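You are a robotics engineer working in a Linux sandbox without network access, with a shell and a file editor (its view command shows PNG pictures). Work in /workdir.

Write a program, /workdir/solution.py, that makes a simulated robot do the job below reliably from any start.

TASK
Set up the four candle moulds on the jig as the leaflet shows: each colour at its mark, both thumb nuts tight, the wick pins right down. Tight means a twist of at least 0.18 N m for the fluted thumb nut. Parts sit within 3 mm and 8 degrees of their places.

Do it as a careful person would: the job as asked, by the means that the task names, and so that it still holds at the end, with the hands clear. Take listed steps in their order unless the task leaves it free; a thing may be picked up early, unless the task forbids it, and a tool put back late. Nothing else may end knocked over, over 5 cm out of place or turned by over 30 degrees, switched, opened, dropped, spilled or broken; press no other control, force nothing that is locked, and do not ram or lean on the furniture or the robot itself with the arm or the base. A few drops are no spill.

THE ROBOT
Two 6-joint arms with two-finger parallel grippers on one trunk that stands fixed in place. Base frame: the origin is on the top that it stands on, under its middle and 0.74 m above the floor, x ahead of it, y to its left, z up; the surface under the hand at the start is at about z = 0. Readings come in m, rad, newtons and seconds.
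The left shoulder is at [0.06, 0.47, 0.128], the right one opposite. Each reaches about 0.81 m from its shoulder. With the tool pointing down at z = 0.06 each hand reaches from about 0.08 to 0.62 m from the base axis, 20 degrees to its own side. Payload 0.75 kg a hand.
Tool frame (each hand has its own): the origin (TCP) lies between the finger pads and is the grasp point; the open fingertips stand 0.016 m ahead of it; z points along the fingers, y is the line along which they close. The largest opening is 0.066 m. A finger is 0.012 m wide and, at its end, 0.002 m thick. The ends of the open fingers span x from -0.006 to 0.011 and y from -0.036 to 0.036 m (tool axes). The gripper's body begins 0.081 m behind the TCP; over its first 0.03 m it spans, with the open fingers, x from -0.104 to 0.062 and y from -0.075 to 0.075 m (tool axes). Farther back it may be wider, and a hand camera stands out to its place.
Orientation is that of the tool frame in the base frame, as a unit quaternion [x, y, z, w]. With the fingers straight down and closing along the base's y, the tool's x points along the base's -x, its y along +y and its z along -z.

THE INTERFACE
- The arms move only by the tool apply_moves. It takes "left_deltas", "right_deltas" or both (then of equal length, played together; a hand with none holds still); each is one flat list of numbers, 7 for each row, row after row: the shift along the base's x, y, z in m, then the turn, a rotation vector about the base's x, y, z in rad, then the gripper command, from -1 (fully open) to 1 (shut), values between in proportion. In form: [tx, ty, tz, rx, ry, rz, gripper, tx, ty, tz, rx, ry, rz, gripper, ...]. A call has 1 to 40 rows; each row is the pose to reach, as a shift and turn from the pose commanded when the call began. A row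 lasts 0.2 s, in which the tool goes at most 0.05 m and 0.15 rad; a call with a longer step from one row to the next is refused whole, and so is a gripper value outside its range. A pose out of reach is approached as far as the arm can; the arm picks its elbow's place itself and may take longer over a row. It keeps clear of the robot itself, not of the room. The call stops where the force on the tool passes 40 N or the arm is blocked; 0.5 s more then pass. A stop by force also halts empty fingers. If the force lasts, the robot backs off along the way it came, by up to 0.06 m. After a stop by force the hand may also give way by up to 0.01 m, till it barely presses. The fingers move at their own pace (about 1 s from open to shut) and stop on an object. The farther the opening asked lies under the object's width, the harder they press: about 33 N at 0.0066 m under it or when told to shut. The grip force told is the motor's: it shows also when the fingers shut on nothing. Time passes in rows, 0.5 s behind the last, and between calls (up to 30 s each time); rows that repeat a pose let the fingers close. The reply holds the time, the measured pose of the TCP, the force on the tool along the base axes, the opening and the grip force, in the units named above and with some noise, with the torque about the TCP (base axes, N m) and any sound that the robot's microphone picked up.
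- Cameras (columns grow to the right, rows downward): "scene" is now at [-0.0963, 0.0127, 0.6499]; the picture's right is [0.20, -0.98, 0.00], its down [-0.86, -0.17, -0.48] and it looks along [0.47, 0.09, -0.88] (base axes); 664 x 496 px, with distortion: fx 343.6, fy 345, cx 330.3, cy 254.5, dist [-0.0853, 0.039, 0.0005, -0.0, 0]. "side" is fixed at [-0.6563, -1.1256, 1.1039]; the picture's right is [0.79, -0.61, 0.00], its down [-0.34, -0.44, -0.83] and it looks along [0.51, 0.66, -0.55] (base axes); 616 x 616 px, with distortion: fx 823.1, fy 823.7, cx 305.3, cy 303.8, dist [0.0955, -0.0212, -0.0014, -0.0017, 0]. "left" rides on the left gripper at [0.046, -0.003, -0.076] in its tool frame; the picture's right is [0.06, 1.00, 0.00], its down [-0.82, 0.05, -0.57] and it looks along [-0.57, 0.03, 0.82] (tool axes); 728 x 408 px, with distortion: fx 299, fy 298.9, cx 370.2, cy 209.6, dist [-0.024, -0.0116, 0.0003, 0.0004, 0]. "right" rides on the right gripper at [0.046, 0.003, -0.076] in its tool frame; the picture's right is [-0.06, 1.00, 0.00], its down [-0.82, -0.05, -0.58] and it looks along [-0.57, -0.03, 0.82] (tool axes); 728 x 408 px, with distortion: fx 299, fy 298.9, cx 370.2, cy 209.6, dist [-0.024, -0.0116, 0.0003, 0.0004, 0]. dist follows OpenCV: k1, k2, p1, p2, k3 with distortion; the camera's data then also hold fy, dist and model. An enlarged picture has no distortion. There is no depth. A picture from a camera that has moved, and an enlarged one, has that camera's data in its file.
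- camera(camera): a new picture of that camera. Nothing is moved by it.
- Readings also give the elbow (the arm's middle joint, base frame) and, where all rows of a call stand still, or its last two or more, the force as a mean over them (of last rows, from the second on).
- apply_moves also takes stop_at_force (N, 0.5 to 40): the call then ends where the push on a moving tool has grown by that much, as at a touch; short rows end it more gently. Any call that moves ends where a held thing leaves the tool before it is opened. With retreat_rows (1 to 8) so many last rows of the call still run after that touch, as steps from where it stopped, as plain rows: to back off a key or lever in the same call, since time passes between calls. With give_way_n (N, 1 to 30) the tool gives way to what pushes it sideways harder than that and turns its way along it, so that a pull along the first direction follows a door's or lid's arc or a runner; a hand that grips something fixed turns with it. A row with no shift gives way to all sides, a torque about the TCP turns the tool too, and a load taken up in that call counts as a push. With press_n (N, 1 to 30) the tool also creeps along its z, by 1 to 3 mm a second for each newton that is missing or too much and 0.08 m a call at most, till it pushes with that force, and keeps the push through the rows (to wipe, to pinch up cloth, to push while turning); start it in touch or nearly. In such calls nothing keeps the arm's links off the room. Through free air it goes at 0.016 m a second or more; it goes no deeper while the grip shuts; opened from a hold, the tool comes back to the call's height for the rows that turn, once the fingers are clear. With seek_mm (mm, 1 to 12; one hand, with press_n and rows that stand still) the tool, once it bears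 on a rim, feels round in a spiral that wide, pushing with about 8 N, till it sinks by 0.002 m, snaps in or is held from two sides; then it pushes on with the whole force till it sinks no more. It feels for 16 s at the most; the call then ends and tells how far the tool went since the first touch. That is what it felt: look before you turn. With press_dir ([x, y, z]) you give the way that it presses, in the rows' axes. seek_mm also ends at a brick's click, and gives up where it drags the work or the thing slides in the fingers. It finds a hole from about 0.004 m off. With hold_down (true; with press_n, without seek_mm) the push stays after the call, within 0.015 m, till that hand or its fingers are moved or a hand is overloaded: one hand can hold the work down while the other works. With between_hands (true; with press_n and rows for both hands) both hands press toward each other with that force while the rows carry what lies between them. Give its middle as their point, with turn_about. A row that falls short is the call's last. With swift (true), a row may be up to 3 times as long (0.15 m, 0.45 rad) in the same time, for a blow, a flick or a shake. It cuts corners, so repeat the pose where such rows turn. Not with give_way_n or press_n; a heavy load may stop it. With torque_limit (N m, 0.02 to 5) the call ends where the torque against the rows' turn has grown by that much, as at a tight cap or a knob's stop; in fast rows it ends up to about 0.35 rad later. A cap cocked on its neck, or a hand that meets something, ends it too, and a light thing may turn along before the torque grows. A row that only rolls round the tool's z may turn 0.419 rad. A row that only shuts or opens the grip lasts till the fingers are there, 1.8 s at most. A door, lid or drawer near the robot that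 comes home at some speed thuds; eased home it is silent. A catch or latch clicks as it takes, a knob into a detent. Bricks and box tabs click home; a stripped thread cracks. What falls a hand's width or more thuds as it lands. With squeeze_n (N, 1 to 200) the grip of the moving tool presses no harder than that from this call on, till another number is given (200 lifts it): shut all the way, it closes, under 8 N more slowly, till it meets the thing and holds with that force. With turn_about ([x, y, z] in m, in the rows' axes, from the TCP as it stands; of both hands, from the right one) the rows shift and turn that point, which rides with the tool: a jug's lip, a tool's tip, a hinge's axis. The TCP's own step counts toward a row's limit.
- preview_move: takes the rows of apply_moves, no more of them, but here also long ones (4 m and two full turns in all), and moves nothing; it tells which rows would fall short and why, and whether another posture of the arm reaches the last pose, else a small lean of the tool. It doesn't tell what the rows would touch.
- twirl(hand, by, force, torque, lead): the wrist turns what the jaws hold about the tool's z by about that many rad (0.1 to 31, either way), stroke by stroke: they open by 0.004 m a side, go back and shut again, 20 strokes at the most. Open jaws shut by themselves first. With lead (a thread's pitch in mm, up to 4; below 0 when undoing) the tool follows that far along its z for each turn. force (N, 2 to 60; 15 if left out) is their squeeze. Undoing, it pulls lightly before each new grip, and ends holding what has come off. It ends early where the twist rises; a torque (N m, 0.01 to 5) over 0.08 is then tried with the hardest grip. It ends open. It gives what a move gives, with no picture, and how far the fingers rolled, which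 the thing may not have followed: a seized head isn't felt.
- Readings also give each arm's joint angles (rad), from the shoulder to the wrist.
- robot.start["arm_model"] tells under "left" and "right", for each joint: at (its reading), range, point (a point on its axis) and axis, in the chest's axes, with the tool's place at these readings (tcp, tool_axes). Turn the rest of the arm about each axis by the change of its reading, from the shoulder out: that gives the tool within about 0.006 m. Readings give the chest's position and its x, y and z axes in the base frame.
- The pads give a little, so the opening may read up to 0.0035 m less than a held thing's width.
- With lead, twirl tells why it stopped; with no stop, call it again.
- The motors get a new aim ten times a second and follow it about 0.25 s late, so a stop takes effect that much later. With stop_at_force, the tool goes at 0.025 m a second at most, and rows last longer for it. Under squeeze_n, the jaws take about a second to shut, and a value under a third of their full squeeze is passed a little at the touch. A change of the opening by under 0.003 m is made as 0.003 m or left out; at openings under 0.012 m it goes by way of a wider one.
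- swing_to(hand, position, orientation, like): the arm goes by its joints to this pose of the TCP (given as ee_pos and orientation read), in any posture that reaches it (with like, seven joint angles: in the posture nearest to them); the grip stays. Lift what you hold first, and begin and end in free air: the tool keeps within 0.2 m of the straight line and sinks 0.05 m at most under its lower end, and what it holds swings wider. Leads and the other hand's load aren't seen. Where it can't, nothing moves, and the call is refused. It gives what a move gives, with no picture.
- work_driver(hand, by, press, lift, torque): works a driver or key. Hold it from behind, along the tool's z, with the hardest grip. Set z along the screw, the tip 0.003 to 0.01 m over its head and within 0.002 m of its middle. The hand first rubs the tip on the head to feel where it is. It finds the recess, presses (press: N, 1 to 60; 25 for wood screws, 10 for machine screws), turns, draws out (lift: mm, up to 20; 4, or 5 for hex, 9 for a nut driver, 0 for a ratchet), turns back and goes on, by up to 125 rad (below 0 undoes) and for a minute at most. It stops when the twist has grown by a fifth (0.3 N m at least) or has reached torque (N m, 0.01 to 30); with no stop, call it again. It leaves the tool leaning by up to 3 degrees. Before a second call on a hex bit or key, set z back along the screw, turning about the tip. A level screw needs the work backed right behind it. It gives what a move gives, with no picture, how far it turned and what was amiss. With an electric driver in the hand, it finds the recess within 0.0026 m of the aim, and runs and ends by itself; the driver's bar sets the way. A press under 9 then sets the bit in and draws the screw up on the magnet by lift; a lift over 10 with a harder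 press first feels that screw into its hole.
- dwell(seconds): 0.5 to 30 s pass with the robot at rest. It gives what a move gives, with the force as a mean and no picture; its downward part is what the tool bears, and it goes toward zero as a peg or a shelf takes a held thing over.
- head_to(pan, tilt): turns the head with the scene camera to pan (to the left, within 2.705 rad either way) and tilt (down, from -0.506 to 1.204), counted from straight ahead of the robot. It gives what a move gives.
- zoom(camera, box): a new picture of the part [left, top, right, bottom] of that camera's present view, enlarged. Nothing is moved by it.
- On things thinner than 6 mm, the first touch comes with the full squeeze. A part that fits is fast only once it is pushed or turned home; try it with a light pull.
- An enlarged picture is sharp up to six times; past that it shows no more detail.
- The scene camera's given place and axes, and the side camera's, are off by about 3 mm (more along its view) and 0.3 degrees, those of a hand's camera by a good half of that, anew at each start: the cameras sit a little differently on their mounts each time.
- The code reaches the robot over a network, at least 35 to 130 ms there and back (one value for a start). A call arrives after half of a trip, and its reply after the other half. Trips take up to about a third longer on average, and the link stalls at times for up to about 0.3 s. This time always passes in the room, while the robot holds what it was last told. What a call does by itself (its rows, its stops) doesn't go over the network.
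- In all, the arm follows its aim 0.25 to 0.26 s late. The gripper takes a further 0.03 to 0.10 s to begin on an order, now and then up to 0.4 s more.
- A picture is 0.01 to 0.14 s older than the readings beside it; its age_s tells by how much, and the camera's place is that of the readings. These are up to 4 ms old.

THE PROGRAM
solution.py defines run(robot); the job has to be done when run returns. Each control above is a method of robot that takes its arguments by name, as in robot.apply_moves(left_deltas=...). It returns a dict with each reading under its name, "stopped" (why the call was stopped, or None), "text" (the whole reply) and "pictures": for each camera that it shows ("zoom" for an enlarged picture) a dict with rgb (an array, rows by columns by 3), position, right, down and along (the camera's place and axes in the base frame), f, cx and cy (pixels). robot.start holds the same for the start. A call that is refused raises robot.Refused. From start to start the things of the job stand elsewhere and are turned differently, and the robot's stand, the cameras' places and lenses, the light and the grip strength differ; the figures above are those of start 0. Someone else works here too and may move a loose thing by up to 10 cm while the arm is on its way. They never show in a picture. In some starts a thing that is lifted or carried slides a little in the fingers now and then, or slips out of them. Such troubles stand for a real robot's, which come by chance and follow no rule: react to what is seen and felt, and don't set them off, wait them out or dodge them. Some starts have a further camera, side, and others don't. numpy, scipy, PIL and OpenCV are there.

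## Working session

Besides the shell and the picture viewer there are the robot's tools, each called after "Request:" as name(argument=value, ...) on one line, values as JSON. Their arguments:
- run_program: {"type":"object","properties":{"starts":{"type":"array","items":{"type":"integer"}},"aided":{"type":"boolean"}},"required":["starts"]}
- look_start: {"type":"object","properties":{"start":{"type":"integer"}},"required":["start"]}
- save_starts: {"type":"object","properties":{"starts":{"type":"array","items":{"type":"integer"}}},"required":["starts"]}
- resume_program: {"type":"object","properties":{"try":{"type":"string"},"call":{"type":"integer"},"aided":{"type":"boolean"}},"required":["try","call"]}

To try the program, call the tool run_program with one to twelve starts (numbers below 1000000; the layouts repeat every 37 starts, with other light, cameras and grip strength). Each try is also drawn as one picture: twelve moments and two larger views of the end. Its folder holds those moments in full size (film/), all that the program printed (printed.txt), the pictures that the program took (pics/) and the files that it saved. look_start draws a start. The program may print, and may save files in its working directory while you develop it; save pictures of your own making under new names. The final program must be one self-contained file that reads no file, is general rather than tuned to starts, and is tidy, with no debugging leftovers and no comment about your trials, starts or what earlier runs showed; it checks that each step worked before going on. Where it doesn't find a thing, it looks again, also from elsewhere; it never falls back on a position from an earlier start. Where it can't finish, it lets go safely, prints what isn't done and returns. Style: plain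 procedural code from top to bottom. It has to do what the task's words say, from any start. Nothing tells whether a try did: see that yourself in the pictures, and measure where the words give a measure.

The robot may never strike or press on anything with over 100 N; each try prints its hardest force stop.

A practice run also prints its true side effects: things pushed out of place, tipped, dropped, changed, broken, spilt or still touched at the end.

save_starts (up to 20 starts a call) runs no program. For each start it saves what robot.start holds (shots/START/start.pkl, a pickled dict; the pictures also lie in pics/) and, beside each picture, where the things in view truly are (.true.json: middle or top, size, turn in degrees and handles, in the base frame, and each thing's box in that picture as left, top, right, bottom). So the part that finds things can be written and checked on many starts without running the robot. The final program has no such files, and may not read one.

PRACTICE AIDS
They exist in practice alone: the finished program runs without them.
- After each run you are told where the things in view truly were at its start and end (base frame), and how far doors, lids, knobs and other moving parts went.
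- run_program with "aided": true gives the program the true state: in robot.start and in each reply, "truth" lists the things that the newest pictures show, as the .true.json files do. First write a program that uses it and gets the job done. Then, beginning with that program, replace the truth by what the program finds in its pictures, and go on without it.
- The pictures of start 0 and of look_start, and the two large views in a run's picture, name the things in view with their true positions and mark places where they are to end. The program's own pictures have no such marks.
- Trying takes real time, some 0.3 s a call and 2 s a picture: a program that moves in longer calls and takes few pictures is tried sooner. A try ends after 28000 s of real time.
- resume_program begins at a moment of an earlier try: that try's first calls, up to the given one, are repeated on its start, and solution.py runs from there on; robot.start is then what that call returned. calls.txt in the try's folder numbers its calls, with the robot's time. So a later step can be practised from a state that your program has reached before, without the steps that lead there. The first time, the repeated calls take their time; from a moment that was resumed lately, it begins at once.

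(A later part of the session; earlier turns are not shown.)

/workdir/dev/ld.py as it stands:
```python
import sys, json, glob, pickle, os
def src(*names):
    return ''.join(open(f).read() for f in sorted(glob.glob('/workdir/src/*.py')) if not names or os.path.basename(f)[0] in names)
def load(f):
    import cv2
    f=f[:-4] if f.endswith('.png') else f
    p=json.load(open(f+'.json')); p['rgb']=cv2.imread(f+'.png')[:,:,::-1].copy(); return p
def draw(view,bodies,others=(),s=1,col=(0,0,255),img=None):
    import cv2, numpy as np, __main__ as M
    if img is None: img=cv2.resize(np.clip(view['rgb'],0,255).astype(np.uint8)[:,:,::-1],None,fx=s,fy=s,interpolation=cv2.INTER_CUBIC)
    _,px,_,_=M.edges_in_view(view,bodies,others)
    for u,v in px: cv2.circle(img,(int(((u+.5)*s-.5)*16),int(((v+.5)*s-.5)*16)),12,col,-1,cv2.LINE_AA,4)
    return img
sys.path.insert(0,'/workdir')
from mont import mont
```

```bash
cd /workdir; cat src/j_steps.py src/k_hunt.py src/l_main.py
```

```text
# ---------------------------------------------------------------- taking a part

SQUEEZE = {"seal": 25, "tube": 20, "cap": 20, "bar": 30, "nut": 20, "pin": 20}
HELD_DOUBT = np.r_[2.5 * MM, 0.8 * MM, 2.5 * MM, 2.5 * DEG, 4 * DEG, 2.5 * DEG]
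SLIDES = [(0, 0, 0), (0, 4, 0), (0, -4, 0), (0, 0, 8), (0, 0, -8), (4, 0, 0), (-4, 0, 0), (0, 8, 0), (0, 13, 0), (8, 0, 0), (-8, 0, 0)]
SLIDES += [(0, z, sign * pitch) for pitch in (16, 26, 36, 48, 60) for sign in (1, -1) for z in (0, 6)]


def learn_arm(hand):
    """Shows the jig to the hand's camera from several sides, to learn how far the arm's readings are off."""
    side, views, fingers, fits = 1 if hand == "left" else -1, [], False, 0
    x, y = cell["jig"][:2, 3]
    arms[hand]["opening"] = FULL_OPEN
    for heading, out in ((-90, 0.1), (-20, 0.1), (-180, 0.13), (-135, 0.06), (-60, 0.16), (90, 0.0)):
        if fits < 3:
            travel(hand, make_pose([x, side * np.clip(side * y + out, 0.03, 0.4), 0.19], attitude(side * heading * DEG)), 0.19)
            views.append(snap(hand))
            fingers = fingers or find_fingers(hand, views)
            fits += take_bearings(hand, views[-1], fixed_bodies(), loose_bodies()) > 0.55
    arms[hand]["knows jig"] = fits > 1
    if fits < 2:
        raise Trouble(f"the {hand} hand's camera does not find the jig")


def take_turn(hand):
    """Gets the other hand out of the way and this one ready."""
    park(HANDS[hand == "left"])
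    if not arms[hand]["knows jig"]:
        learn_arm(hand)


def measure(hand, view, part, guess, doubt, least):
    """Fits a part in the hand camera's picture, beginning from a guess; tells whether the least share of its edges fitted.

    What the part's doubt cannot account for is taken as the arm's error.
    """
    tool, middle = tool_pose(hand), middle_of(*body_of(part))
    M = about(tool[:3, 3] - middle)
    prior = arm_doubt(hand) + M @ np.diag(np.square(doubt)) @ M.T
    view["pose"] = tool @ arms[hand]["eye"]
    others, guess = near(all_bodies(part), middle, 0.1) + [hand_body(hand)], like(part, guess, part["pose"])
    motion, share, cov = fit_edges([view], [(part["model"], guess)], prior, others, tool[:3, 3], (8, 6, 4, 3, 2, 2),
                                   part["pose"] @ inverse(guess))
    if share > least:
        learn_pose(hand, motion @ guess @ inverse(part["pose"]), prior, cov)
        view["pose"] = tool_pose(hand) @ arms[hand]["eye"]
        part["pose"] = tool_pose(hand) @ inverse(tool) @ motion @ guess
    return share > least


def look_at(hand, part, radius):
    """Measures anew a part that is about to be taken; it may have moved by up to the radius."""
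    view, middle, pose = snap(hand), middle_of(*body_of(part)), part["pose"]
    plain = lean_of(pose) < 1.5 * DEG and (pose[2, 3] < 1.5 * MM or part["kind"] == "pin")
    rise, lean = (0.3 * MM, 0.2 * DEG) if plain else (2 * MM, 4 * DEG)
    doubt, guesses = [3 * MM, 3 * MM, rise, lean, lean, 4 * DEG], [pose]
    if radius:
        stances = [make_pose([0, 0, 0], rot_z(yaw)) @ pose for yaw in np.array([0, 9, -9] if period_of(part) or not plain else [0]) * DEG]
        found = spot_part(view, part, stances, middle, radius, near(all_bodies(part), middle, 0.1) + [hand_body(hand)],
                          loose=(4 * MM, 1.5 * DEG + lean), count=4)
        guesses = [fit for score, fit in found if score > 0.2 and length(middle_of(part["model"], fit) - middle) < radius][:2] + guesses
    if not any(measure(hand, view, part, guess, doubt, 0.6 if radius else 0.5) for guess in guesses):
        raise Trouble(f"the {part['name']} is not where it was")


def come_down(hand, goal, side, height, hop=10 * MM):
    """Glides down to a pose, and again from a little above until the tool is near enough sideways and in height."""
    for attempt in range(4):
        if attempt:
            glide(hand, shifted(goal, -hop * goal[:3, 2]))
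        glide(hand, goal, 6 * MM)
        off = gap(goal, tool_pose(hand))
        if length(off[:2]) < side and abs(off[2]) < height:
            break


def backed(tool, distance):
    return shifted(tool, -distance * tool[:3, 2])


def take(hand, part, grip):
    """Looks at a part from above and from close by, closes the fingers on it, and lifts it clear."""
    arm, points = arms[hand], obstacles(but=part)
    part["pose"], hold = grip["pose"], inverse(grip["pose"]) @ grip["tool"]
    local = carry(inverse(hold), part["model"]["points"])
    depth = np.clip(TIP - local[np.abs(local[:, 0]) < 32 * MM, 2].min(), 5 * MM, 45 * MM)
    for back in np.arange(0.04, 0.15, 0.02) + depth:
        hover = backed(grip["tool"], back)
        if clearance(hover, grip["opening"], points) > 15 * MM or margin_of(joints_for(hand, hover)) < 0.05:
            break
    arm["opening"] = grip["opening"]
    travel(hand, hover, OVER_ALL + TIP)
    look_at(hand, part, 25 * MM)
    glide(hand, backed(part["pose"] @ hold, depth + 6 * MM), 0.012)
    look_at(hand, part, 0)
    come_down(hand, off_the_floor(part["pose"] @ hold, grip["width"]), 1.8 * MM, 1.2 * MM)
    set_fingers(hand, 0, squeeze_n=SQUEEZE[part["kind"]])
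    if not width_of(part) - 5 * MM < arm["width"] < grip["width"] + 2.5 * MM:
        raise Trouble(f"the fingers have not closed on the {part['name']}")
    tool, stood = tool_pose(hand), part["pose"]
    arm["holds"], arm["grip"] = part, centred(part, inverse(tool) @ stood)
    unseat(part)
    part["mishaps"] += 1
    drive(hand, along_line(hand, tool, shifted(tool, [0, 0, rise_at(part, stood)]), arm["q"][5])[1:], free=False)
    check_held(hand, snap(hand))


def centred(part, grip):
    """A part's pose in the tool frame once the pads have pushed it into their middle and laid themselves on it."""
    up, across = grip[:3, 2] * [1, 0, 1] / length(grip[[0, 2], 2]), np.array([0, 1.0, 0])
    square = make_pose([0, 0, 0], np.c_[across, np.cross(up, across), up])
    spin = yaw_of(inverse(square) @ grip)
    square, pinch = spun(square, spin - wrap(spin, 15 * DEG)), [0, 0, PINCH_Z[part["kind"]] * MM]
    x, y, z = carry(grip, pinch)
    return shifted(square, [x, np.sign(y) * offset_of(part), z] - carry(square, pinch))


def check_held(hand, view):
    """Measures how the part sits in the fingers."""
    arm, part = arms[hand], arms[hand]["holds"]
    if arm["width"] < max(width_of(part) - 6 * MM, 3.5 * MM):
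        arm["holds"] = None
        raise Trouble(f"the {part['name']} has slipped out of the fingers")
    view, fingers = dict(view, pose=arm["eye"]), [hand_body(hand, np.eye(4))]
    pinch, best = carry(arm["grip"], [0, 0, PINCH_Z[part["kind"]] * MM]) * [1, 0, 1], (0, None)
    for x, z, pitch in SLIDES:
        guess = nudged(arm["grip"], np.array([x * MM, 0, z * MM, 0, pitch * DEG, 0]), pinch)
        motion, share, _ = fit_edges([view], [(part["model"], guess)], HELD_DOUBT, fingers, pinch, (12, 8, 6, 4, 3, 2, 2))
        best = max(best, (share - abs(pitch) / 1000, motion @ guess), key=lambda fit: fit[0])
        if best[0] > 0.7:
            break
    if best[0] > 0.5:
        arm["grip"] = best[1]
    return best[0] > 0.5


def held_pose(hand):
    return tool_pose(hand) @ arms[hand]["grip"]


# ---------------------------------------------------------------- putting a part down

DODGES = np.array([(0, 0), (0, 0), (1, 0), (-1, 0), (0, 1), (0, -1), (0.8, 0.8), (-0.8, -0.8), (0.8, -0.8), (-0.8, 0.8)]) * 0.8 * MM


def look_ahead(hand):
    """One picture for both the held part and the jig; tells whether the part could be made out."""
    view = snap(hand)
    seen = check_held(hand, view)
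    held = arms[hand]["holds"]["model"], held_pose(hand)
    take_bearings(hand, view, fixed_bodies(), near(loose_bodies(), held[1][:3, 3], 0.15) + [held])
    return seen


def plan_put(hand, pose, points, bound=HOPELESS):
    """The best way to bring the held part to a pose, as it sits in the fingers now."""
    arm = arms[hand]
    return dict(best_grip(hand, arm["holds"], pose, inverse(arm["grip"]), arm["width"] + 1 * MM, points, bound), grip=arm["grip"])


def tool_for(hand, plan, offset):
    """The tool pose that has the held part at an offset from where the plan puts it."""
    grip = arms[hand]["grip"]
    return shifted(like(arms[hand]["holds"], plan["pose"], plan["tool"] @ grip), offset) @ inverse(grip)


def has_turned(hand, plan):
    """Whether the held part has turned in the fingers since a plan was made."""
    return arms[hand]["grip"][:3, 2] @ plan["grip"][:3, 2] < np.cos(8 * DEG)


def bring_over(hand, pose, height):
    """Carries the held part over everything to a height above a pose, and returns the plan for going on down."""
    part = arms[hand]["holds"]
    for _ in range(4):
        plan = plan_put(hand, pose, obstacles())
        if "tool" not in plan:
            break
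        goal, local = tool_for(hand, plan, [0, 0, height]), carry(arms[hand]["grip"], part["model"]["points"])
        level = OVER_ALL + 5 * MM + max(TIP, *(-(local @ tool[2, :3]).min() for tool in (tool_pose(hand), goal)))
        travel(hand, raised(goal, level), level)
        look_ahead(hand)
        if not has_turned(hand, plan):
            goal = tool_for(hand, plan, [0, 0, height])
            drive(hand, along_line(hand, raised(goal, tool_pose(hand)[2, 3] - 0.01), goal, arms[hand]["q"][5]))
            return plan
    raise Trouble(f"the {part['name']} cannot be put down as it sits in the fingers")


def let_go(hand, opening):
    """Takes the push off, opens the fingers and lifts them clear of the part."""
    arm, part = arms[hand], arms[hand]["holds"]
    part["pose"], arm["holds"] = held_pose(hand), None
    set_fingers(hand, opening)
    tool = tool_pose(hand)
    rise = carry(part["pose"], part["model"]["points"])[:, 2].max() - carry(tool, [0, 0, TIP])[2] + 12 * MM
    drive(hand, along_line(hand, tool, shifted(tool, [0, 0, max(rise, 12 * MM)]), arm["q"][5])[1:], free=False)


def put_on_table(hand, stopover):
    """Lowers the held part onto a bare place of the table and lets it go."""
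    part = arms[hand]["holds"]
    plan = bring_over(hand, stopover["pose"], 0.02)
    check_held(hand, snap(hand))
    glide(hand, tool_for(hand, plan, [0, 0, -3 * MM]), 4 * MM, free=False)
    let_go(hand, plan["opening"])
    stood = stands(part["pose"]) and part["pose"][2, 3] < 4 * MM
    part["pose"] = make_pose(part["pose"][:3, 3] * [1, 1, 0], rot_z(yaw_of(part["pose"]))) if stood else None
    part["stopovers"], part["mishaps"] = part["stopovers"] + 1, 0 if stood else 2


def set_aside(hand):
    """Puts what the hand holds on the table, as upright as it can."""
    part, points, best = arms[hand]["holds"], obstacles(), (HOPELESS, None)
    check_held(hand, snap(hand))
    for middle in (None, tool_pose(hand)[:3, 3]):
        for stopover in standing_stopovers(part, points, middle) + leaning_stopovers(part, points, middle):
            price = stopover["price"] + 4 * (middle is not None)
            best = min(best, (price + plan_put(hand, stopover["pose"], points, best[0] - price)["cost"], stopover), key=lambda way: way[0])
    if best[1] is None:
        raise Trouble(f"there is no place to put the {part['name']} down")
    put_on_table(hand, best[1])


def enter(hand, kind, plan, mouth):
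    """Aims from close above, and brings the held part down into the mouth of its place; tells whether it went in."""
    glide(hand, tool_for(hand, plan, mouth + [0, 0, 9 * MM]), 6 * MM)
    if not look_ahead(hand):
        raise Trouble(f"the {kind} cannot be made out in the fingers")
    glide(hand, tool_for(hand, plan, mouth - [0, 0, MM * (3 if kind == "seal" else 9)]), 3 * MM, free=False)
    sunk = MOUTH_Z[kind] * MM - held_pose(hand)[2, 3]
    if kind == "seal":
        return sunk > 0.8 * MM and length((held_pose(hand) - plan["pose"])[:2, 3]) < 1.8 * MM
    return sunk > 3.5 * MM


def push_home(hand, kind, plan):
    """Pushes the held part down to its seat, or a nut to the start of its thread; tells whether it has got there."""
    short = NUT_START if kind == "nut" else 0.0
    glide(hand, tool_for(hand, plan, [0, 0, short - MM * (3 if kind == "nut" else 6)]), 5 * MM, free=False)
    look_ahead(hand)
    return held_pose(hand)[2, 3] - plan["pose"][2, 3] < short + 2.5 * MM


def put_on_jig(hand, place):
    """Brings the held part over its place and down into it; where it lands on the rim, it is lifted and aimed again."""
    kind, plan = place["kind"], None
    rise = (MOUTH_Z[kind] - SEAT_Z[kind]) * MM
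    for dodge in DODGES:
        if plan is None or has_turned(hand, plan):
            plan = bring_over(hand, place["pose"], rise + 18 * MM)
            look_ahead(hand)
        if enter(hand, kind, plan, np.r_[dodge, rise]) and (kind == "seal" or push_home(hand, kind, plan)):
            let_go(hand, 14 * MM if kind == "seal" else plan["opening"])
            return
        glide(hand, tool_for(hand, plan, [0, 0, rise + 18 * MM]), 6 * MM, free=False)
    raise Trouble(f"the {place['name']} does not go in")


# ---------------------------------------------------------------- pressing seals, tightening nuts

PITCH, NUT_START = 1.25 * MM, 7.7 * MM
NUT_OPENING = 41 * MM
WOUND_BACK, WOUND_ON = -2.6, 2.8
TIGHT, TIGHT_ENOUGH = 0.30, 0.26


def press_seal(hand, part, place):
    """A seal may stick askew on its spigot: the fingertips, astride the spigot, push it down. Returns the hand that did."""
    opening, top = 2 * (BORE[part["colour"]] + 2.2) * MM, HEIGHT["seal"] * MM
    part["pose"], plans = like(part, place["pose"], part["pose"]), []
    points, now = obstacles(but=part), tool_pose(hand)
    for other in HANDS:
        for tilt in np.array(TILTS) * DEG:
            R = attitude(90 * DEG, tilt)
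            hold = make_pose([0, 0, top + 6.5 * MM * abs(np.sin(tilt))] - R @ [2 * MM, 0, TIP], R)
            plan = best_grip(other, part, part["pose"], hold, opening - 10 * MM, points, min([HOPELESS] + [cost for cost, *_ in plans]))
            if "tool" in plan:
                plans.append((plan["cost"] + 5 * (other != hand) + 0.5 * length(gap(plan["tool"], now)[3:]), other, plan["tool"]))
    if not plans:
        raise Trouble(f"no hand reaches the {part['name']}")
    _, other, low = min(plans, key=lambda plan: plan[0])
    take_turn(other)
    arms[other]["opening"], over = opening, shifted(low, [0, 0, 28 * MM])
    if other == hand and length(gap(over, now)[3:]) < 12 * DEG and length(gap(over, now)[:2]) < 0.035:
        glide(other, over)
    else:
        travel(other, over, OVER_ALL + TIP)
    for overshoot in (5, 8, 12, 12):
        take_bearings(other, snap(other), fixed_bodies(), [body_of(part)])
        glide(other, shifted(low, [0, 0, 16 * MM]), 6 * MM)
        glide(other, shifted(low, [0, 0, -overshoot * MM]), 3 * MM, free=False)
        down = tool_pose(other)[2, 3] - low[2, 3] < 1.5 * MM
        glide(other, over, 8 * MM, free=False)
        if down:
            break
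    return other


def on_stud(place, z, heading):
    """The upright tool pose for a nut that has its foot at the height z."""
    return make_pose([*place["pose"][:2, 3], z + 4 * MM + TIP], attitude(heading))


def heading_of(tool):
    return np.arctan2(-tool[1, 0], -tool[0, 0])


def roll_to(hand, angle, step, **options):
    """Turns the wrist's last joint alone, by about step a row."""
    arm = arms[hand]
    while abs(angle - arm["command"][5]) > 1e-6:
        turn = np.clip(angle - arm["command"][5], -2.75, 2.75)
        send(hand, [arm["command"] + np.eye(6)[5] * turn], step, **options)


def find_nut(hand, part, place):
    """Measures how high a nut is on its stud, and how it is turned."""
    view, best = snap(hand), (0.5, None)
    take_bearings(hand, view, fixed_bodies(), [body_of(part)])
    for rise in (0, -2 * MM, 2 * MM, -4 * MM, 5 * MM):
        for yaw in (0, 10 * DEG, 20 * DEG) if best[0] < 0.75 else ():
            guess = make_pose([*place["pose"][:2, 3], part["pose"][2, 3] + rise], rot_z(yaw))
            motion, share, _ = fit_edges([view], [(part["model"], guess)], [0.5 * MM, 0.5 * MM, 3 * MM, DEG, DEG, 8 * DEG],
                                         [hand_body(hand)], middle_of(part["model"], guess), (4, 3, 2, 2))
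            best = max(best, (share, motion @ guess), key=lambda fit: fit[0])
    if best[1] is None:
        raise Trouble(f"the {place['name']} is not on its stud")
    part["pose"] = best[1]
    return best[1][2, 3] - place["pose"][2, 3]


def spin_nut(hand, step):
    """One stroke with a light grip; tells whether the nut resisted."""
    set_fingers(hand, 0, squeeze_n=15)
    drive(hand, [joints_for(hand, shifted(tool_pose(hand), [0, 0, -1.2 * MM]), arms[hand]["q"][5])], free=False)
    try:
        roll_to(hand, WOUND_ON, step, torque_limit=0.1)
    except Trouble:
        return True
    return False


def tighten_nut(hand):
    """Turns on in small steps with the hardest grip, until the nut is tight or the fingers slip.

    Tells the greatest twist, as the mean of three steps, that the nut has borne.
    """
    arm, twists, borne = arms[hand], [0.0, 0.0], 0.0
    set_fingers(hand, 0, squeeze_n=200)
    width = arm["width"]
    while len(twists) < 28 and borne < TIGHT and arm["width"] > width - 1.2 * MM:
        send(hand, [arm["command"] + np.eye(6)[5] * (0.025 if twists[-1] < 0.18 else 0.014)] * 3)
        twists.append(arm["twist"])
        borne = max(borne, np.mean(twists[-3:]))
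    return borne


def screw_down(part, place):
    """Runs a nut down its stud stroke by stroke, and tightens it. Returns the hand that did."""
    z = max(part["pose"][2, 3], place["pose"][2, 3])
    hand = min(HANDS, key=lambda hand: length((place["pose"][:3, 3] - SHOULDER[hand])[:2]))
    arm, tries, lows, resisted = arms[hand], 0, 0, False
    take_turn(hand)
    outward = np.arctan2(*(place["pose"][:3, 3] - SHOULDER[hand])[1::-1])
    arm["opening"], over = NUT_OPENING, on_stud(place, z + 25 * MM, outward - WOUND_BACK)
    travel(hand, over, OVER_ALL + TIP)
    for _ in range(24):
        height = find_nut(hand, part, place)
        heading = heading_of(tool_pose(hand)) + arm["q"][5] - WOUND_BACK
        heading += wrap(yaw_of(part["pose"]) - heading, 30 * DEG)
        come_down(hand, on_stud(place, part["pose"][2, 3], heading), 1.5 * MM, 1.5 * MM, 5 * MM)
        lows = lows + 1 if height < 1 * MM else 0
        if (resisted and height < 1.5 * MM) or lows > 2:
            twist, lows = tighten_nut(hand), 0
            resisted, done = twist > 0.15, twist >= (TIGHT if tries < 2 else TIGHT_ENOUGH)
            tries += resisted
        else:
            resisted, done = spin_nut(hand, 0.13 if height < 2.2 * MM else 0.4), False
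        set_fingers(hand, NUT_OPENING)
        if done or not arm["in step"]:
            glide(hand, on_stud(place, part["pose"][2, 3] + 25 * MM, heading_of(tool_pose(hand))), 8 * MM, free=False)
        if done:
            return hand
        if not arm["in step"]:
            regain_command(hand)
        roll_to(hand, WOUND_BACK, 0.4)
    raise Trouble(f"the {place['name']} does not get tight")


def sits(hand, part, place):
    """Looks whether a part that was let go sits in its place."""
    view, part["pose"] = snap(hand), like(part, place["pose"], part["pose"])
    seat = part["pose"]
    take_bearings(hand, view, fixed_bodies(), near(loose_bodies(), seat[:3, 3], 0.15))
    fits = measure(hand, view, part, seat, [1 * MM, 1 * MM, 2 * MM, 2 * DEG, 2 * DEG, 2 * DEG], 0.62)
    off, part["pose"] = gap(part["pose"], seat), seat
    return fits and length(off[:2]) < 2.5 * MM and abs(off[2]) < 2.6 * MM and length(off[3:]) < 6 * DEG


def settle(hand, part, place):
    """Does what is left for a part that is on its place, and checks that it sits there."""
    if part["kind"] == "seal":
        hand = press_seal(hand, part, place)
    if part["kind"] == "nut":
        hand = screw_down(part, place)
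    if not sits(hand, part, place):
        raise Trouble(f"the {place['name']} does not sit in its place")
    part["seat"], place["part"], part["mishaps"] = place, part, 0


def carry_out(move):
    """Makes a move. Its mishaps count against the part until it has been put down well."""
    hand, part, target = move["hand"], move["part"], move["to"]
    take_turn(hand)
    part["mishaps"] += 1
    take(hand, part, move["take"])
    if "kind" in target:
        put_on_jig(hand, target)
        settle(hand, part, target)
    else:
        put_on_table(hand, target)


def hunt(part):
    raise Trouble(f"the {part['name']} is not to be found")


# ---------------------------------------------------------------- the job

MOST_TROUBLES, MOST_STEPS = 16, 110


def free_hands():
    """After trouble: sets aside what a hand still holds, and opens fingers that are shut on anything else."""
    for hand, arm in arms.items():
        for _ in range(3):
            try:
                if arm["holds"]:
                    set_aside(hand)
            except (Trouble, cell["robot"].Refused) as trouble:
                print(f"Trouble: {trouble}.")
        try:
            if arm["holds"]:
                let_go(hand, arm["width"] + 12 * MM)
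            elif arm["opening"] == 0:
                set_fingers(hand, arm["width"] + 12 * MM)
        except (Trouble, cell["robot"].Refused) as trouble:
            print(f"Trouble: {trouble}.")


def kind_due():
    """The kind of part that the leaflet wants next, if any."""
    return next((place["kind"] for place in places if place["part"] is None), None)


def next_step():
    """Does what is due: a survey at each step of the leaflet, the search for a part that is missing, or a move."""
    kind = kind_due()
    lost = [part for part in loose_parts() if part["kind"] == kind and part["pose"] is None]
    if not places or cell.get("surveyed") != (kind, len(lost)):
        survey()
        cell["surveyed"] = kind_due(), sum(part["kind"] == kind_due() and part["pose"] is None for part in loose_parts())
    elif lost:
        hunt(lost[0])
        cell["surveyed"] = kind, len(lost) - 1
    else:
        move = next_move(kind)
        if move["cost"] > 4 * TOO_COSTLY:
            raise Trouble(f"no hand gets at a {kind}")
        carry_out(move)


def run(robot):
    cell["robot"], troubles = robot, 0
    set_up_arms(robot.start)
    for _ in range(MOST_STEPS):
        if troubles == MOST_TROUBLES or cell.get("surveyed") == (None, 0):
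            break
        try:
            next_step()
        except (Trouble, robot.Refused) as trouble:
            print(f"Trouble: {trouble}.")
            cell["surveyed"], troubles = None, troubles + 1
            free_hands()
    for hand in HANDS:
        try:
            park(hand)
        except (Trouble, robot.Refused) as trouble:
            print(f"Trouble: {trouble}.")
    undone = [place["name"] for place in places if place["part"] is None] if places else ["everything: the jig was not found"]
    print("Not done: " + ", ".join(undone) + "." if undone else "All four moulds are set up.")
```

```bash
cd /workdir; cat dev/dbg.py dev/rec.py dev/build.py dev/off.py dev/v1.py dev/lg.sh dev/e9.py dev/mkstate.py dev/fake.py dev/p2.py dev/s1.py
```

```text
import base64, zlib
OUT=open('out.txt','w')
def say(*a):
    OUT.write('%3d %5.0f '%(cell['robot'].n,cell['robot'].t)+' '.join(str(x).replace('\n','') if not isinstance(x,float) else '%.2f'%x for x in a)+'\n'); OUT.flush()
FITS=[]; SH=[]
_fit_edges=fit_edges
def fit_edges(*a,**k):
    r=_fit_edges(*a,**k); SH.append(float(r[1])); return r
def watch(name,show):
    fn=globals()[name]
    def g(*a,**k):
        ctx={h:(tool_pose(h),arms[h].get('grip')) for h in HANDS}; ctx['i']=len(SH)
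        try: r=fn(*a,**k)
        except Exception as e:
            say(name,'raised',repr(e)[:200]); raise
        try: say(name,*show(r,ctx,*a,**k))
        except Exception as e: say(name,'show failed',repr(e))
        return r
    globals()[name]=g
def shares(ctx): return '%.2f/%d'%(max(SH[ctx['i']:]+[0]),len(SH)-ctx['i'])
def keep(tag,hand,view,bodies,others):
    FITS.append(dict(tag=tag,n=cell['robot'].n,hand=hand,pose=view['pose'].copy(),bodies=[(name_of(m),p) for m,p in bodies],others=[(name_of(m),p) for m,p in others],width=arms[hand]['width']))
def name_of(m):
    if m is JIG: return ('jig',None)
    if m is RACK: return ('rack',None)
    for p in parts:
        if p['model'] is m: return (p['kind'],p['colour'])
    return ('hand',None)
def s_glide(r,ctx,hand,goal,*a,**k):
    L=cell['robot'].last
    return hand,'moved',gap(tool_pose(hand),ctx[hand][0])[:3]*1000,'off',gap(tool_pose(hand),goal)*U,'F',L[hand+'_contact_force'],'w',arms[hand]['width']*1000
def s_bear(r,ctx,hand,view,bodies,others):
    keep('bear',hand,view,bodies,others+[hand_body(hand)]); return hand,float(r),gap(tool_pose(hand),ctx[hand][0])*U
def s_meas(r,ctx,hand,view,part,guess,doubt,least):
    keep('meas',hand,view,[body_of(part)],[hand_body(hand)]); return hand,part['name'],shares(ctx),'arm',gap(tool_pose(hand),ctx[hand][0])*U,'part',part['pose'][:3,3]*1000,float(yaw_of(part['pose'])/DEG),float(lean_of(part['pose'])/DEG)
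def s_held(r,ctx,hand,view):
    a=arms[hand]; keep('held',hand,dict(view,pose=a['eye']),[(a['holds']['model'],a['grip'])],[hand_body(hand,np.eye(4))])
    return hand,shares(ctx),'change',gap(a['grip'],ctx[hand][1])*U,'foot',a['grip'][:3,3]*1000,'axis',a['grip'][:3,2]*57.3
def s_ahead(r,ctx,hand):
    T=held_pose(hand); P=min(places,key=lambda p:length(p['pose'][:2,3]-T[:2,3])+(p['kind']!=arms[hand]['holds']['kind']))
    return P['name'],'held off',gap(T,like(arms[hand]['holds'],P['pose'],T))*U
def s_nut(r,ctx,hand,part,place):
    return shares(ctx),(part['pose'][:3,3]-place['pose'][:3,3])*1000,'yaw',float(wrap(yaw_of(part['pose']),30*DEG)/DEG),'lean',float(lean_of(part['pose'])/DEG)
def s_send(hand):
    a=arms[hand]; L=cell['robot'].last
    return hand,'q5',float(a['q'][5]),'lag',float((a['command'][5]-a['q'][5])*100),'twist',float(a['twist']),'F',L[hand+'_contact_force'],'w',a['width']*1000,'N',a['squeeze'],L.get('heard') or ''
watch('glide',s_glide); watch('take_bearings',s_bear); watch('measure',s_meas); watch('check_held',s_held); watch('look_ahead',s_ahead); watch('find_nut',s_nut)
watch('travel',lambda r,ctx,hand,goal,h:(hand,goal[:3,3]*1000,'off',gap(tool_pose(hand),goal)*U,'q',arms[hand]['q']))
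watch('set_fingers',lambda r,ctx,hand,o,**k:(hand,float(o*1000),'w',arms[hand]['width']*1000,'N',arms[hand]['squeeze'],'moved',gap(tool_pose(hand),ctx[hand][0])*U))
watch('find_fingers',lambda r,ctx,hand,v:(hand,r)); watch('regain_command',lambda r,ctx,hand:(hand,arms[hand]['in step'],gap(tool_pose(hand),ctx[hand][0])*U))
watch('spin_nut',lambda r,ctx,hand,step:(r,step,*s_send(hand),'moved',gap(tool_pose(hand),ctx[hand][0])[:3]*1000))
watch('tighten_nut',lambda r,ctx,hand:(float(r),'moved',gap(tool_pose(hand),ctx[hand][0])*U))
watch('bring_over',lambda r,ctx,hand,pose,h:(float(r['cost']),'tool',r['tool'][:3,3]*1000,'tilt',float(-np.arcsin(r['tool'][2,0])/DEG),'head',float(heading_of(r['tool'])/DEG),'q',arms[hand]['q']))
watch('sits',lambda r,ctx,*a:(r,)); watch('press_seal',lambda r,ctx,*a:(r,)); watch('enter',lambda r,ctx,*a:(r,)); watch('push_home',lambda r,ctx,*a:(r,))
watch('survey',lambda r,ctx:('missing',[p['name'] for p in loose_parts() if p['pose'] is None],'head',gap(cell['overview']['pose'],cell['overview']['read'])*U))
_send=send
def send(hand,commands,*a,**k):
    try: _send(hand,commands,*a,**k)
    finally:
        L=cell['robot'].last
        if L.get('heard'): say('HEARD',L['heard'])
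        if cell['robot'].t>LIMIT[0]: LIMIT[0]+=1e9; raise TimeoutError('dev limit')
    if len(commands)==3 and commands[0] is commands[1]: say('  step',*s_send(hand))
LIMIT=[2100]
def save_state():
    c={k:v for k,v in cell.items() if k not in('robot','plain','overview')}
    c['plain']=dict(cell['plain'],rgb=np.zeros((cell['plain']['rgb'].shape),np.uint8),cache={})
    open('state_%d.bin'%cell['robot'].n,'wb').write(zlib.compress(pickle.dumps((c,arms,parts,places)),6))
def load_state(b):
    c,a,p,q=pickle.loads(zlib.decompress(base64.b64decode(b))); cell.update(c); arms.update(a); parts[:]=p; places[:]=q
    for x in parts: x['model']=part_model(x['kind'],x['colour']); x.setdefault('mishaps',0)
_carry_out=carry_out
def carry_out(move):
    save_state(); T=move['take']['tool']
    say('=====',move['part']['name'],'->',move['to'].get('name','table'),move['hand'],float(move['cost']),'tilt',float(-np.arcsin(T[2,0])/DEG),'cant',float(np.arcsin(T[2,1])/DEG),'head',float(heading_of(T)/DEG),move['take']['opening']*1000,'at',move['part']['pose'][:3,3]*1000,'to',move['to']['pose'][:3,3]*1000)
    _carry_out(move)
_free_hands=free_hands
def free_hands():
    say('TROUBLE',repr(sys.exc_info()[1])[:200]); save_state(); _free_hands()
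_check_seats=check_seats
def check_seats(view):
    save_state(); v=view; cv2.imwrite('pano_%d.jpg'%cell['robot'].n,np.clip(v['rgb'][:,:,::-1],0,255).astype(np.uint8),[cv2.IMWRITE_JPEG_QUALITY,95])
    pickle.dump({k:x for k,x in v.items() if k not in('rgb','cache')},open('pano_%d.pkl'%cell['robot'].n,'wb'))
    _check_seats(view)
import sys, builtins
def print(*a):
    say('PRINT',*a); builtins.print(cell['robot'].n,*[str(x)[:110] for x in a])
def finish():
    pickle.dump(LOG,open('log.pkl','wb')); pickle.dump(FITS,open('fits.pkl','wb'))
    if 'plain' in cell: save_state()
_run=run
def run(robot):
    robot=cell['robot']=Rec(robot)
    try: body(robot)
    except Exception as e: OUT.write(traceback.format_exc()); OUT.flush(); print(repr(e)[:150])
    builtins.print('t',round(robot.t)); finish()
def body(robot): _run(robot)
import pickle, time, traceback
np.set_printoptions(precision=2, suppress=True, linewidth=200)
LOG=[]; U=np.r_[[1000]*3,[57.3]*3]
class Rec:
    def __init__(s,r): s.r=r; s.start=r.start; s.Refused=r.Refused; s.n=0; s.t=0
    def __getattr__(s,name):
        def f(**k):
            s.n+=1; r=getattr(s.r,name)(**k); s.t=r.get('t',s.t)
            d={a:b for a,b in r.items() if a!='pictures'}; d.update(call=name,args=k,n=s.n); LOG.append(d); s.last=r
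            return r
        return f
def finish(): pickle.dump(LOG,open('log.pkl','wb'))
import sys
from ld import src
open('/workdir/solution.py','w').write((src(*sys.argv[1]) if sys.argv[1]!='all' else src())+''.join('\n'+open('/workdir/dev/'+f).read() for f in sys.argv[2:]))
import py_compile; py_compile.compile('/workdir/solution.py',cfile='/tmp/x.pyc',doraise=True)
# offline helpers: load a saved state of a run and its pictures
from ld import *
exec(src())
import zlib
np.set_printoptions(precision=2, suppress=True, linewidth=200)
U=np.r_[[1000]*3,[57.3]*3]
@functools.cache
def log(run): return {d['n']:d for d in pickle.load(open(f'../runs/{run}/log.pkl','rb'))}
@functools.cache
def files(run):
    N=[n for n,d in log(run).items() if d['call'] in('camera','zoom')]
    F=sorted(glob.glob(f'../runs/{run}/pics/*.png'),key=lambda f:int(os.path.basename(f).split('_')[0]))[-len(N):]
    return dict(zip(N,F))
def state(run,n):
    c,a,p,q=pickle.loads(zlib.decompress(open(f'../runs/{run}/state_{n}.bin','rb').read())); cell.update(c); arms.update(a); parts[:]=p; places[:]=q
def at(run,n):
    L=log(run); k=max(k for k in L if k<=n and 'left_ee_pos' in L[k]); take_readings(L[k])
def view_at(run,n,hand):
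    at(run,n); v=make_view(load(files(run)[n])); v['pose']=tool_pose(hand)@arms[hand]['eye']; return v
from ld import *
exec(src('a','b','c','d','e','f','g','h','i'))
import re
def model_of(n,w):
    return JIG if n[0]=='jig' else RACK if n[0]=='rack' else hand_model(round(w*1000)) if n[0]=='hand' else part_model(*n)
@functools.cache
def files(run):
    N=[d['n'] for d in pickle.load(open(f'../runs/{run}/log.pkl','rb')) if d['call'] in('camera','zoom')]
    F=sorted(glob.glob(f'../runs/{run}/pics/*.png'),key=lambda f:int(os.path.basename(f).split('_')[0]))[-len(N):]
    return dict(zip(N,F))
def file_of(run,n): return files(run)[n]
def pic(run,n,box=None,s=1,tags=None):
    F=[f for f in pickle.load(open(f'../runs/{run}/fits.pkl','rb')) if f['n']==n and (not tags or f['tag'] in tags)]
    p=load(file_of(run,n)); img=None
    for f in F:
        v=make_view(p,f['pose']); B=[(model_of(m,f['width']),T) for m,T in f['bodies']]; O=[(model_of(m,f['width']),T) for m,T in f['others']]
        img=draw(v,B,O,s,{'bear':(0,0,255),'held':(0,255,0),'meas':(255,0,0)}[f['tag']],img)
    if img is None: img=cv2.resize(p['rgb'][:,:,::-1],None,fx=s,fy=s,interpolation=cv2.INTER_CUBIC)
    if box: img=img[int(box[1]*s):int(box[3]*s),int(box[0]*s):int(box[2]*s)].copy()
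    cv2.putText(img,f'{run[4:]} {n}',(3,14),0,0.5,(0,0,255),1,cv2.LINE_AA); return img
if __name__=='__main__':
    ims=[]; run=None; full=os.environ.get('FULL')
    for a in sys.argv[1:]:
        if '_' in a: run=a
        else: ims.append(pic(run,int(a),None if full else (180,0,560,280),1 if full else 1.25))
    mont(ims,'../pics/a.png',2 if full else 3)
#!/bin/bash
# lg.sh run from to [width]
grep -v -e relax -e ' travel ' -e PRINT /workdir/runs/$1/out.txt | sed 's/  */ /g; s/ left / L /; s/ right / R /; s/\[ /[/g; s/take_bearings/bear/; s/check_held/held/; s/set_fingers/fing/' | awk -v a=$2 -v b=$3 '$1>=a && $1<=b' | sed -E 's/(-?[0-9]+\.[0-9])[0-9]/\1/g2' | cut -c1-${4:-150}
_roll_to=roll_to
def roll_to(hand,angle,step,**k):
    try: _roll_to(hand,angle,step,**k)
    except cell['robot'].Refused as e: say('REFUSED',str(e)[:300]); _roll_to(hand,angle,0.13,**k)
    say('  rolled',*s_send(hand))
def body(robot):
    robot.n=N0; load_state(STATE); robot.last=robot.start
    for pl in places:
        if pl['kind']=='pin': pl['pose'][2,3]=0.022
    place=[p for p in places if p['name']=='left nut'][0]; part=arms['left']['holds']
    plan=dict(pose=place['pose'],tool=tool_pose('left'))
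    push_home('left','nut',plan); let_go('left',0.041); settle('left',part,place)
import sys,base64
run,n=sys.argv[1],int(sys.argv[2])
open('/workdir/dev/st.py','w').write('N0=%d\nSTATE=%r\n'%(n,base64.b64encode(open(f'/workdir/runs/{run}/state_{n}.bin','rb').read()).decode()))
# dry run of solution.py with a kinematic robot and blind stubs, to catch slips of the pen
import sys,os,numpy as np
from ld import src
os.makedirs('/tmp/dry',exist_ok=True); os.chdir('/tmp/dry')
exec(src()+open('/workdir/dev/rec.py').read()+open('/workdir/dev/dbg.py').read())
S=int(sys.argv[1]); LIMIT[0]=1e9
class Fake:
    class Refused(Exception): pass
    start=pickle.load(open(f'/workdir/shots/{S}/start.pkl','rb'))
    def __init__(s): s.cmd={}; s.t=0; s.w={h:0.066 for h in HANDS}; s.q={}; s.rolled=0
    def reply(s,stopped=None,tz=0):
        r={'t':s.t,'stopped':stopped,'text':''}
        for h in HANDS:
            q=s.q.get(h,arms[h]['q']); T=forward(h,q)[0]
            r.update({h+'_joint angles':np.insert(q*SIGNS[h],2,0).tolist(),h+'_ee_pos':T[:3,3].tolist(),h+'_orientation':Rotation.from_matrix(T[:3,:3]).as_quat().tolist(),h+'_width':s.w[h],h+'_grip_force':0.,h+'_contact_force':[0,0,0],h+'_torque':[0,0,tz]})
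        return r
    def apply_moves(s,left_deltas=None,right_deltas=None,**k):
        h='left' if left_deltas else 'right'; rows=np.array(left_deltas or right_deltas).reshape(-1,7); assert len(rows)<=40
        st=np.diff(np.vstack([np.zeros(6),rows[:,:6]]),axis=0); assert length(st[:,:3]).max()<0.05
        R=[np.eye(3)]+[rot_of(r[3:6]) for r in rows]; assert max(length(vec_of(a@b.T)) for a,b in zip(R,R[1:]))<(0.419 if length(st[:,:3]).max()<1e-6 else 0.15)
        s.t+=0.2*len(rows)+.5; s.q[h]=WANT.pop(h,s.q.get(h,arms[h]['q'])); s.w[h]=max((1-rows[-1,6])*0.033,HOLD[0] if rows[-1,6]>0.99 else 0)
        if 'torque_limit' in k:
            s.rolled+=1
            if s.rolled%9==0: return s.reply('torque',0.2)
        return s.reply(None,0.5 if s.rolled%9==0 else 0)
    def swing_to(s,**k): return s.reply()
    def head_to(s,**k): return s.reply()
    def dwell(s,**k): return s.reply()
WANT={}; HOLD=[0.0286]
_drive=drive
def drive(hand,path,*a,**k): WANT[hand]=path[-1]; return _drive(hand,path,*a,**k)
_roll=roll_to
def roll_to(hand,angle,*a,**k): WANT[hand]=np.r_[arms[hand]['q'][:5],angle]; _roll(hand,angle,*a,**k)
_take=take
def take(hand,part,grip): HOLD[0]=grip['width']; return _take(hand,part,grip)
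def survey():
    for h in HANDS: park(h)
    if not places:
        c,P,Q=pickle.load(open(f'/tmp/sv{S}.pkl','rb')); cell.update(c); cell['plain']={'rgb':np.zeros(1)}; parts[:]=P; places[:]=Q
        for p in parts:
            p['stopovers']=p['mishaps']=0
            if p['kind']=='pin': p['pose']=make_pose([*p['pose'][:2,3],0.0045])
        for pl in places:
            if pl['kind']=='pin': pl['pose'][2,3]=0.022
def find_nut(hand,part,place): part['pose']=place['pose'].copy(); return 0.0012
snap=lambda h:None; look_at=lambda *a,**k:None; check_held=lambda *a,**k:.9; take_bearings=lambda *a,**k:.9; sits=lambda *a,**k:True; panorama=lambda:None; find_fingers=lambda *a:True
fit_edges=lambda *a,**k:(np.eye(4),.9,np.eye(6)*1e-6)
run(Fake()); OUT.close(); os.system('tail -n 5 out.txt | cut -c1-200')
from mos import *
exec(src('a','b','c','d','e','f','g','h','i'))
np.set_printoptions(precision=2,suppress=True,linewidth=200)
def prep(s):
    c,P,Q=pickle.load(open(f'/tmp/sv{s}.pkl','rb')); cell.clear(); cell.update(c); parts[:]=P; places[:]=Q; set_up_arms(pickle.load(open(f'../shots/{s}/start.pkl','rb')))
def seat_until(name):
    for place in places:
        if place['name']==name: return place
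        p=[p for p in loose_parts() if (p['kind'],p['colour'])==(place['kind'],place['colour'])][0]; p['pose']=place['pose']; p['seat']=place; place['part']=p
if __name__=='__main__':
  for s in (1,2,3,9,13):
    prep(s); pl=seat_until('left bar'); print(s,cell['jig'][:2,3])
    for pl in [q for q in places if q['kind']=='bar']:
      p=[p for p in loose_parts() if p['kind']=='bar'][0]; pts=obstacles(but=p)
      for h in HANDS:
        for t in (0,16,-16):
          print(pl['name'],h,t,[(round(wrap(hd)/DEG),round(strain(h,gripping(p,pl['pose'],hd,t*DEG),rise_at(p,pl['pose'])),1),round(clearance(gripping(p,pl['pose'],hd,t*DEG),.032,pts)*1000,1)) for hd in headings_of(p,pl['pose'])],'take',[(round(wrap(hd)/DEG),round(strain(h,gripping(p,p['pose'],hd,t*DEG),.025),1),round(clearance(gripping(p,p['pose'],hd,t*DEG),.032,pts)*1000,1)) for hd in headings_of(p,p['pose'])])
      p['pose']=pl['pose']; p['seat']=pl; pl['part']=p
from mos import *
from tr import *
import time
exec(src('a','b','c','d','e','f','g','h','i'))
np.set_printoptions(precision=2,suppress=True,linewidth=200)
def prep(s):
    cell.clear(); parts.clear(); places.clear(); set_up_arms(pickle.load(open(f'../shots/{s}/start.pkl','rb')))
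    m,_=mosaic(s); v=make_view(m)
    k=1030/v['f'][0]; v=dict(v,rgb=cv2.resize(v['rgb'],None,fx=k,fy=k,interpolation=cv2.INTER_AREA),f=v['f']*k,centre=(v['centre']+.5)*k-.5); cell['plain']=dict(v)
    assert find_jig(v); list_the_work(); recognise(v,loose_parts(),cell['jig'][:3,3],TABLE_REACH); find_rack(); return v
if __name__=='__main__':
  for s in map(int,sys.argv[1:]):
    t0=time.time(); v=prep(s); T=truth_of(s); bad=[]
    for p in parts:
        C=[t for k,c,t in T if k==p['kind'] and (c==p['colour'])]
        if C and p['pose'] is not None:
            d=min(length((middle_of(*body_of(p))-t['centre'])[:2]) for t in C)*1000
            if d>4: bad.append((p['name'],round(d)))
    print(s,'%.0fs'%(time.time()-t0),'missing',[p['name'] for p in parts if p['pose'] is None],bad,flush=True)
    cv2.imwrite(f'../pics/s{s}.png',draw(v,loose_bodies()+fixed_bodies()))
    pickle.dump((dict(cell,plain=None),parts,places),open(f'/tmp/sv{s}.pkl','wb'))
```

```bash
cd /workdir/dev; ./lg.sh 016_start4 0 70 170 | tail -n 62; python3 v1.py 016_start4 38 40 42 46 50 54 58 62 66 2>&1 | tail -2; grep -n camera ../runs/016_start4/calls.txt | sed -n 1,22p | cut -c1-60
```

```text
 2 2 regain_command L True [-0.21 0.1 0.0 -0. 0.0 0. ]
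 5 7 regain_command R True [-0.3 0.15 -0.8 -0.0 0.1 0.0]
 18 14 survey missing ['pin', 'pin', 'pin'] head [-1.14 -1.5 -2.6 0.1 -0.1 0. ]
 18 14 ===== teal seal -> teal seal L 2.78 tilt 16.0 cant 0.0 head -76.2 20.0 at [59.4 -130.6 0. ] to [290.4 139.3 16. ]
 20 33 find_fingers L True
 20 33 bear L 0.79 [3.6 7.1 1.0 2.3 0.6 -3.4]
 22 37 bear L 0.82 [-0.1 -0.3 0.4 0.1 -0.0 -0.1 ]
 25 46 bear L 0.79 [0.9 0.1 -0.9 -0.3 0.3 -0.0]
 29 55 measure L teal seal 0.97/1 arm [0.0 1.7 -1.0 0.5 0.0 0.0] part [58.9 -131.6 0.3] -166.1 0.1
 30 58 glide L moved [10.28 -37.9 -125.1] off [2.2 1.1 1.6 0.4 -0.1 0.3] F [0.4, 17.8, 0.8] w 19.6
 31 58 measure L teal seal 0.83/1 arm [0.2 -0.5 -1.0 -0.0 0.1 0.0] part [58.6 -131.2 0.3] -166.1 0.1
 32 59 glide L moved [-2.34 -4.1 -15.2] off [-0.6 0.2 0.5 0.2 -0.0 -0.2] F [1.6, 18.2, 1.1] w 19.6
 34 61 fing L 0.00 w 6.4 N 29.6 moved [-0.8 -0.5 0.1 -0.1 0.0 0.0]
 36 62 held L 0.89/1 change [-1.4 0.3 2.7 0.7 -1.9 0.0] foot [1.8 20.3 23.5 ] axis [-13.8 0.7 -55.6 ]
 40 71 held L 0.86/1 change [0.6 -0.1 3.9 0.2 1.6 -0.2] foot [2.4 20.1 27.4] axis [-15.4 1.0 -55.1]
 40 71 bear L 0.80 [0.0 0.1 0.5 -0.1 0.0 -0.0]
 40 71 look_ahead teal seal held off [1.15 0.3 146.2 -1.8 -0.5 0.2]
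 41 72 bring_over 0.88 tool [311.0 135.4 38.9] tilt 13.9 head 89.8 q [-1.0 0.4 1.5 0.1 1.4 -2.6]
 42 72 held L 0.91/1 change [-0.0 -0.0 0.0 -0.0 -0.0 -0.0] foot [2.3 20.1 27.4] axis [-15.3 1.0 -55.1]
 42 72 bear L 0.78 [0.3 -0.0 -0.4 -0.0 0.0 0.0]
 42 72 look_ahead teal seal held off [-1.09 -1.5 36.4 -0.2 0.1 -0.0]
 43 73 glide L moved [2.56 1.7 -9.0] off [1.5 0.2 0.4 -0.1 -0.0 0.1] F [0.5, -0.7, 4.2] w 6.4
 44 73 held L 0.95/1 change [0.2 -0. -0.2 0.1 0.6 0.0] foot [2.6 20.1 27.2] axis [-15.9 1.1 -55.0]
 44 73 bear L 0.76 [0.0 -0.0 0.1 0.0 0.1 -0.0]
 44 73 look_ahead teal seal held off [1.51 -0.1 27.7 -0.7 -0.0 0.0]
 45 75 glide L moved [-1.52 -1.2 -11.8] off [-0.0 -1.1 0.9 -0.3 -0.2 -0.2] F [1.8, -0.6, 5.4] w 6.4
 45 75 enter True
 47 77 fing L 14.00 w 14.4 N 0.0 moved [0. -0. 0.1 -0.0 -0.0 0. ]
 50 81 bear L 0.81 [0.3 -0.3 -0.1 -0.0 -0.0 -0.0]
 51 83 glide L moved [-1.35 0.2 -13.2 ] off [0.3 -1.2 0.1 -0.2 0. -0.1] F [0.9, -1.8, 4.2] w 36.4
 52 85 glide L moved [1.6 -4.86 -5.8] off [1.9 -6.1 15.3 -1.9 -1.0 0.3 ] F [1.8, -5.1, 26.1] w 36.8
 53 86 glide L moved [-1.54 7.5 17.4] off [0.3 1.4 -0.2 -0.0 -0.0 0.0] F [-0.5, -1.1, -6.5] w 36.4
 54 86 bear L 0.84 [-0. 0.2 0.2 -0.0 0. 0.0]
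 55 87 glide L moved [-0.7 -0.9 -11.46] off [-0.3 0.7 0.5 0.0 0.0 -0.0] F [0.4, 0.2, 3.2] w 36.4
 56 90 glide L moved [2.84 -7.9 -7.3] off [2.5 -7.2 17.1 -2.4 -1.2 0.1] F [-2.7, -0.6, 24.7] w 37.2
 57 91 glide L moved [-1.78 8.0 18.3] off [0.7 0.7 -0.5 -0.0 0.0 0.1] F [-0.1, -0.5, -6.9] w 36.4
 58 91 bear L 0.86 [-0.0 -0.0 -0.0 -0.0 0.0 0.0]
 59 92 glide L moved [-0.16 -1.1 -11.7] off [0.4 -0.5 -0.2 -0.1 -0.0 0.0] F [1.4, -0.7, 4.6] w 36.4
 60 94 glide L moved [1.56 -8.8 -7.5] off [2.0 -9.3 20.2 -2.8 -1.4 0.0] F [-2.3, -0.4, 26.9] w 37.2
 61 96 glide L moved [-1.74 10.0 19.5] off [0.2 0.7 -0.2 0.0 0.0 0.1] F [-0.7, 0.4, -5.6] w 36.4
 62 96 bear L 0.86 [0.0 -0.0 -0.0 -0.0 -0.0 0.0]
 63 97 glide L moved [-0.9 0.04 -11.2] off [-0.5 0.6 0.4 0.1 -0.1 0.0] F [0.2, 0.3, 4.4] w 36.4
 64 99 glide L moved [2.65 -9.4 -8.3] off [2.0 -8.8 20.1 -2.6 -1.3 0.1] F [-3.5, -1.4, 27.8] w 37.2
 65 101 glide L moved [-0.56 9.6 19.0] off [1.5 0.8 -0.8 0.2 -0.1 -0.0] F [0.2, 0.5, -5.9] w 36.4
 65 101 press_seal left
 66 101 bear L 0.83 [-0.1 0.1 0.0 -0. 0.0 0. ]
 66 101 measure L teal seal 0.47/1 arm [-0. -0. -0. 0. -0. 0.] part [290.4 139.3 16. ] -0.2 0.0
 66 101 sits False
 66 101 TROUBLE Trouble('the teal seal does not sit in its place')
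                               ~~~~~~~~~~^^^
KeyError: 38
9:9 13.7 s camera
20:20 32.7 s camera
22:22 37.4 s camera
25:25 45.7 s camera
29:29 54.9 s camera
31:31 58.0 s camera
36:36 61.9 s camera
40:40 70.7 s camera
42:42 72.4 s camera
44:44 73.4 s camera
50:50 81.4 s camera
54:54 86.0 s camera
58:58 90.8 s camera
62:62 95.8 s camera
66:66 100.8 s camera
71:71 111.0 s camera
82:82 121.0 s camera
93:93 129.8 s camera
104:104 138.8 s camera
115:115 148.2 s camera
126:126 157.2 s camera
137:137 166.5 s camera
```

```bash
cd /workdir/dev; python3 v1.py 016_start4 36 40 42 44 50 54 58 62 66 2>&1 | tail -2; ls -la ../pics/a.png
```

```text
-rw-r--r-- 1 agent agent 2222726 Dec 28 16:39 ../pics/a.png
```

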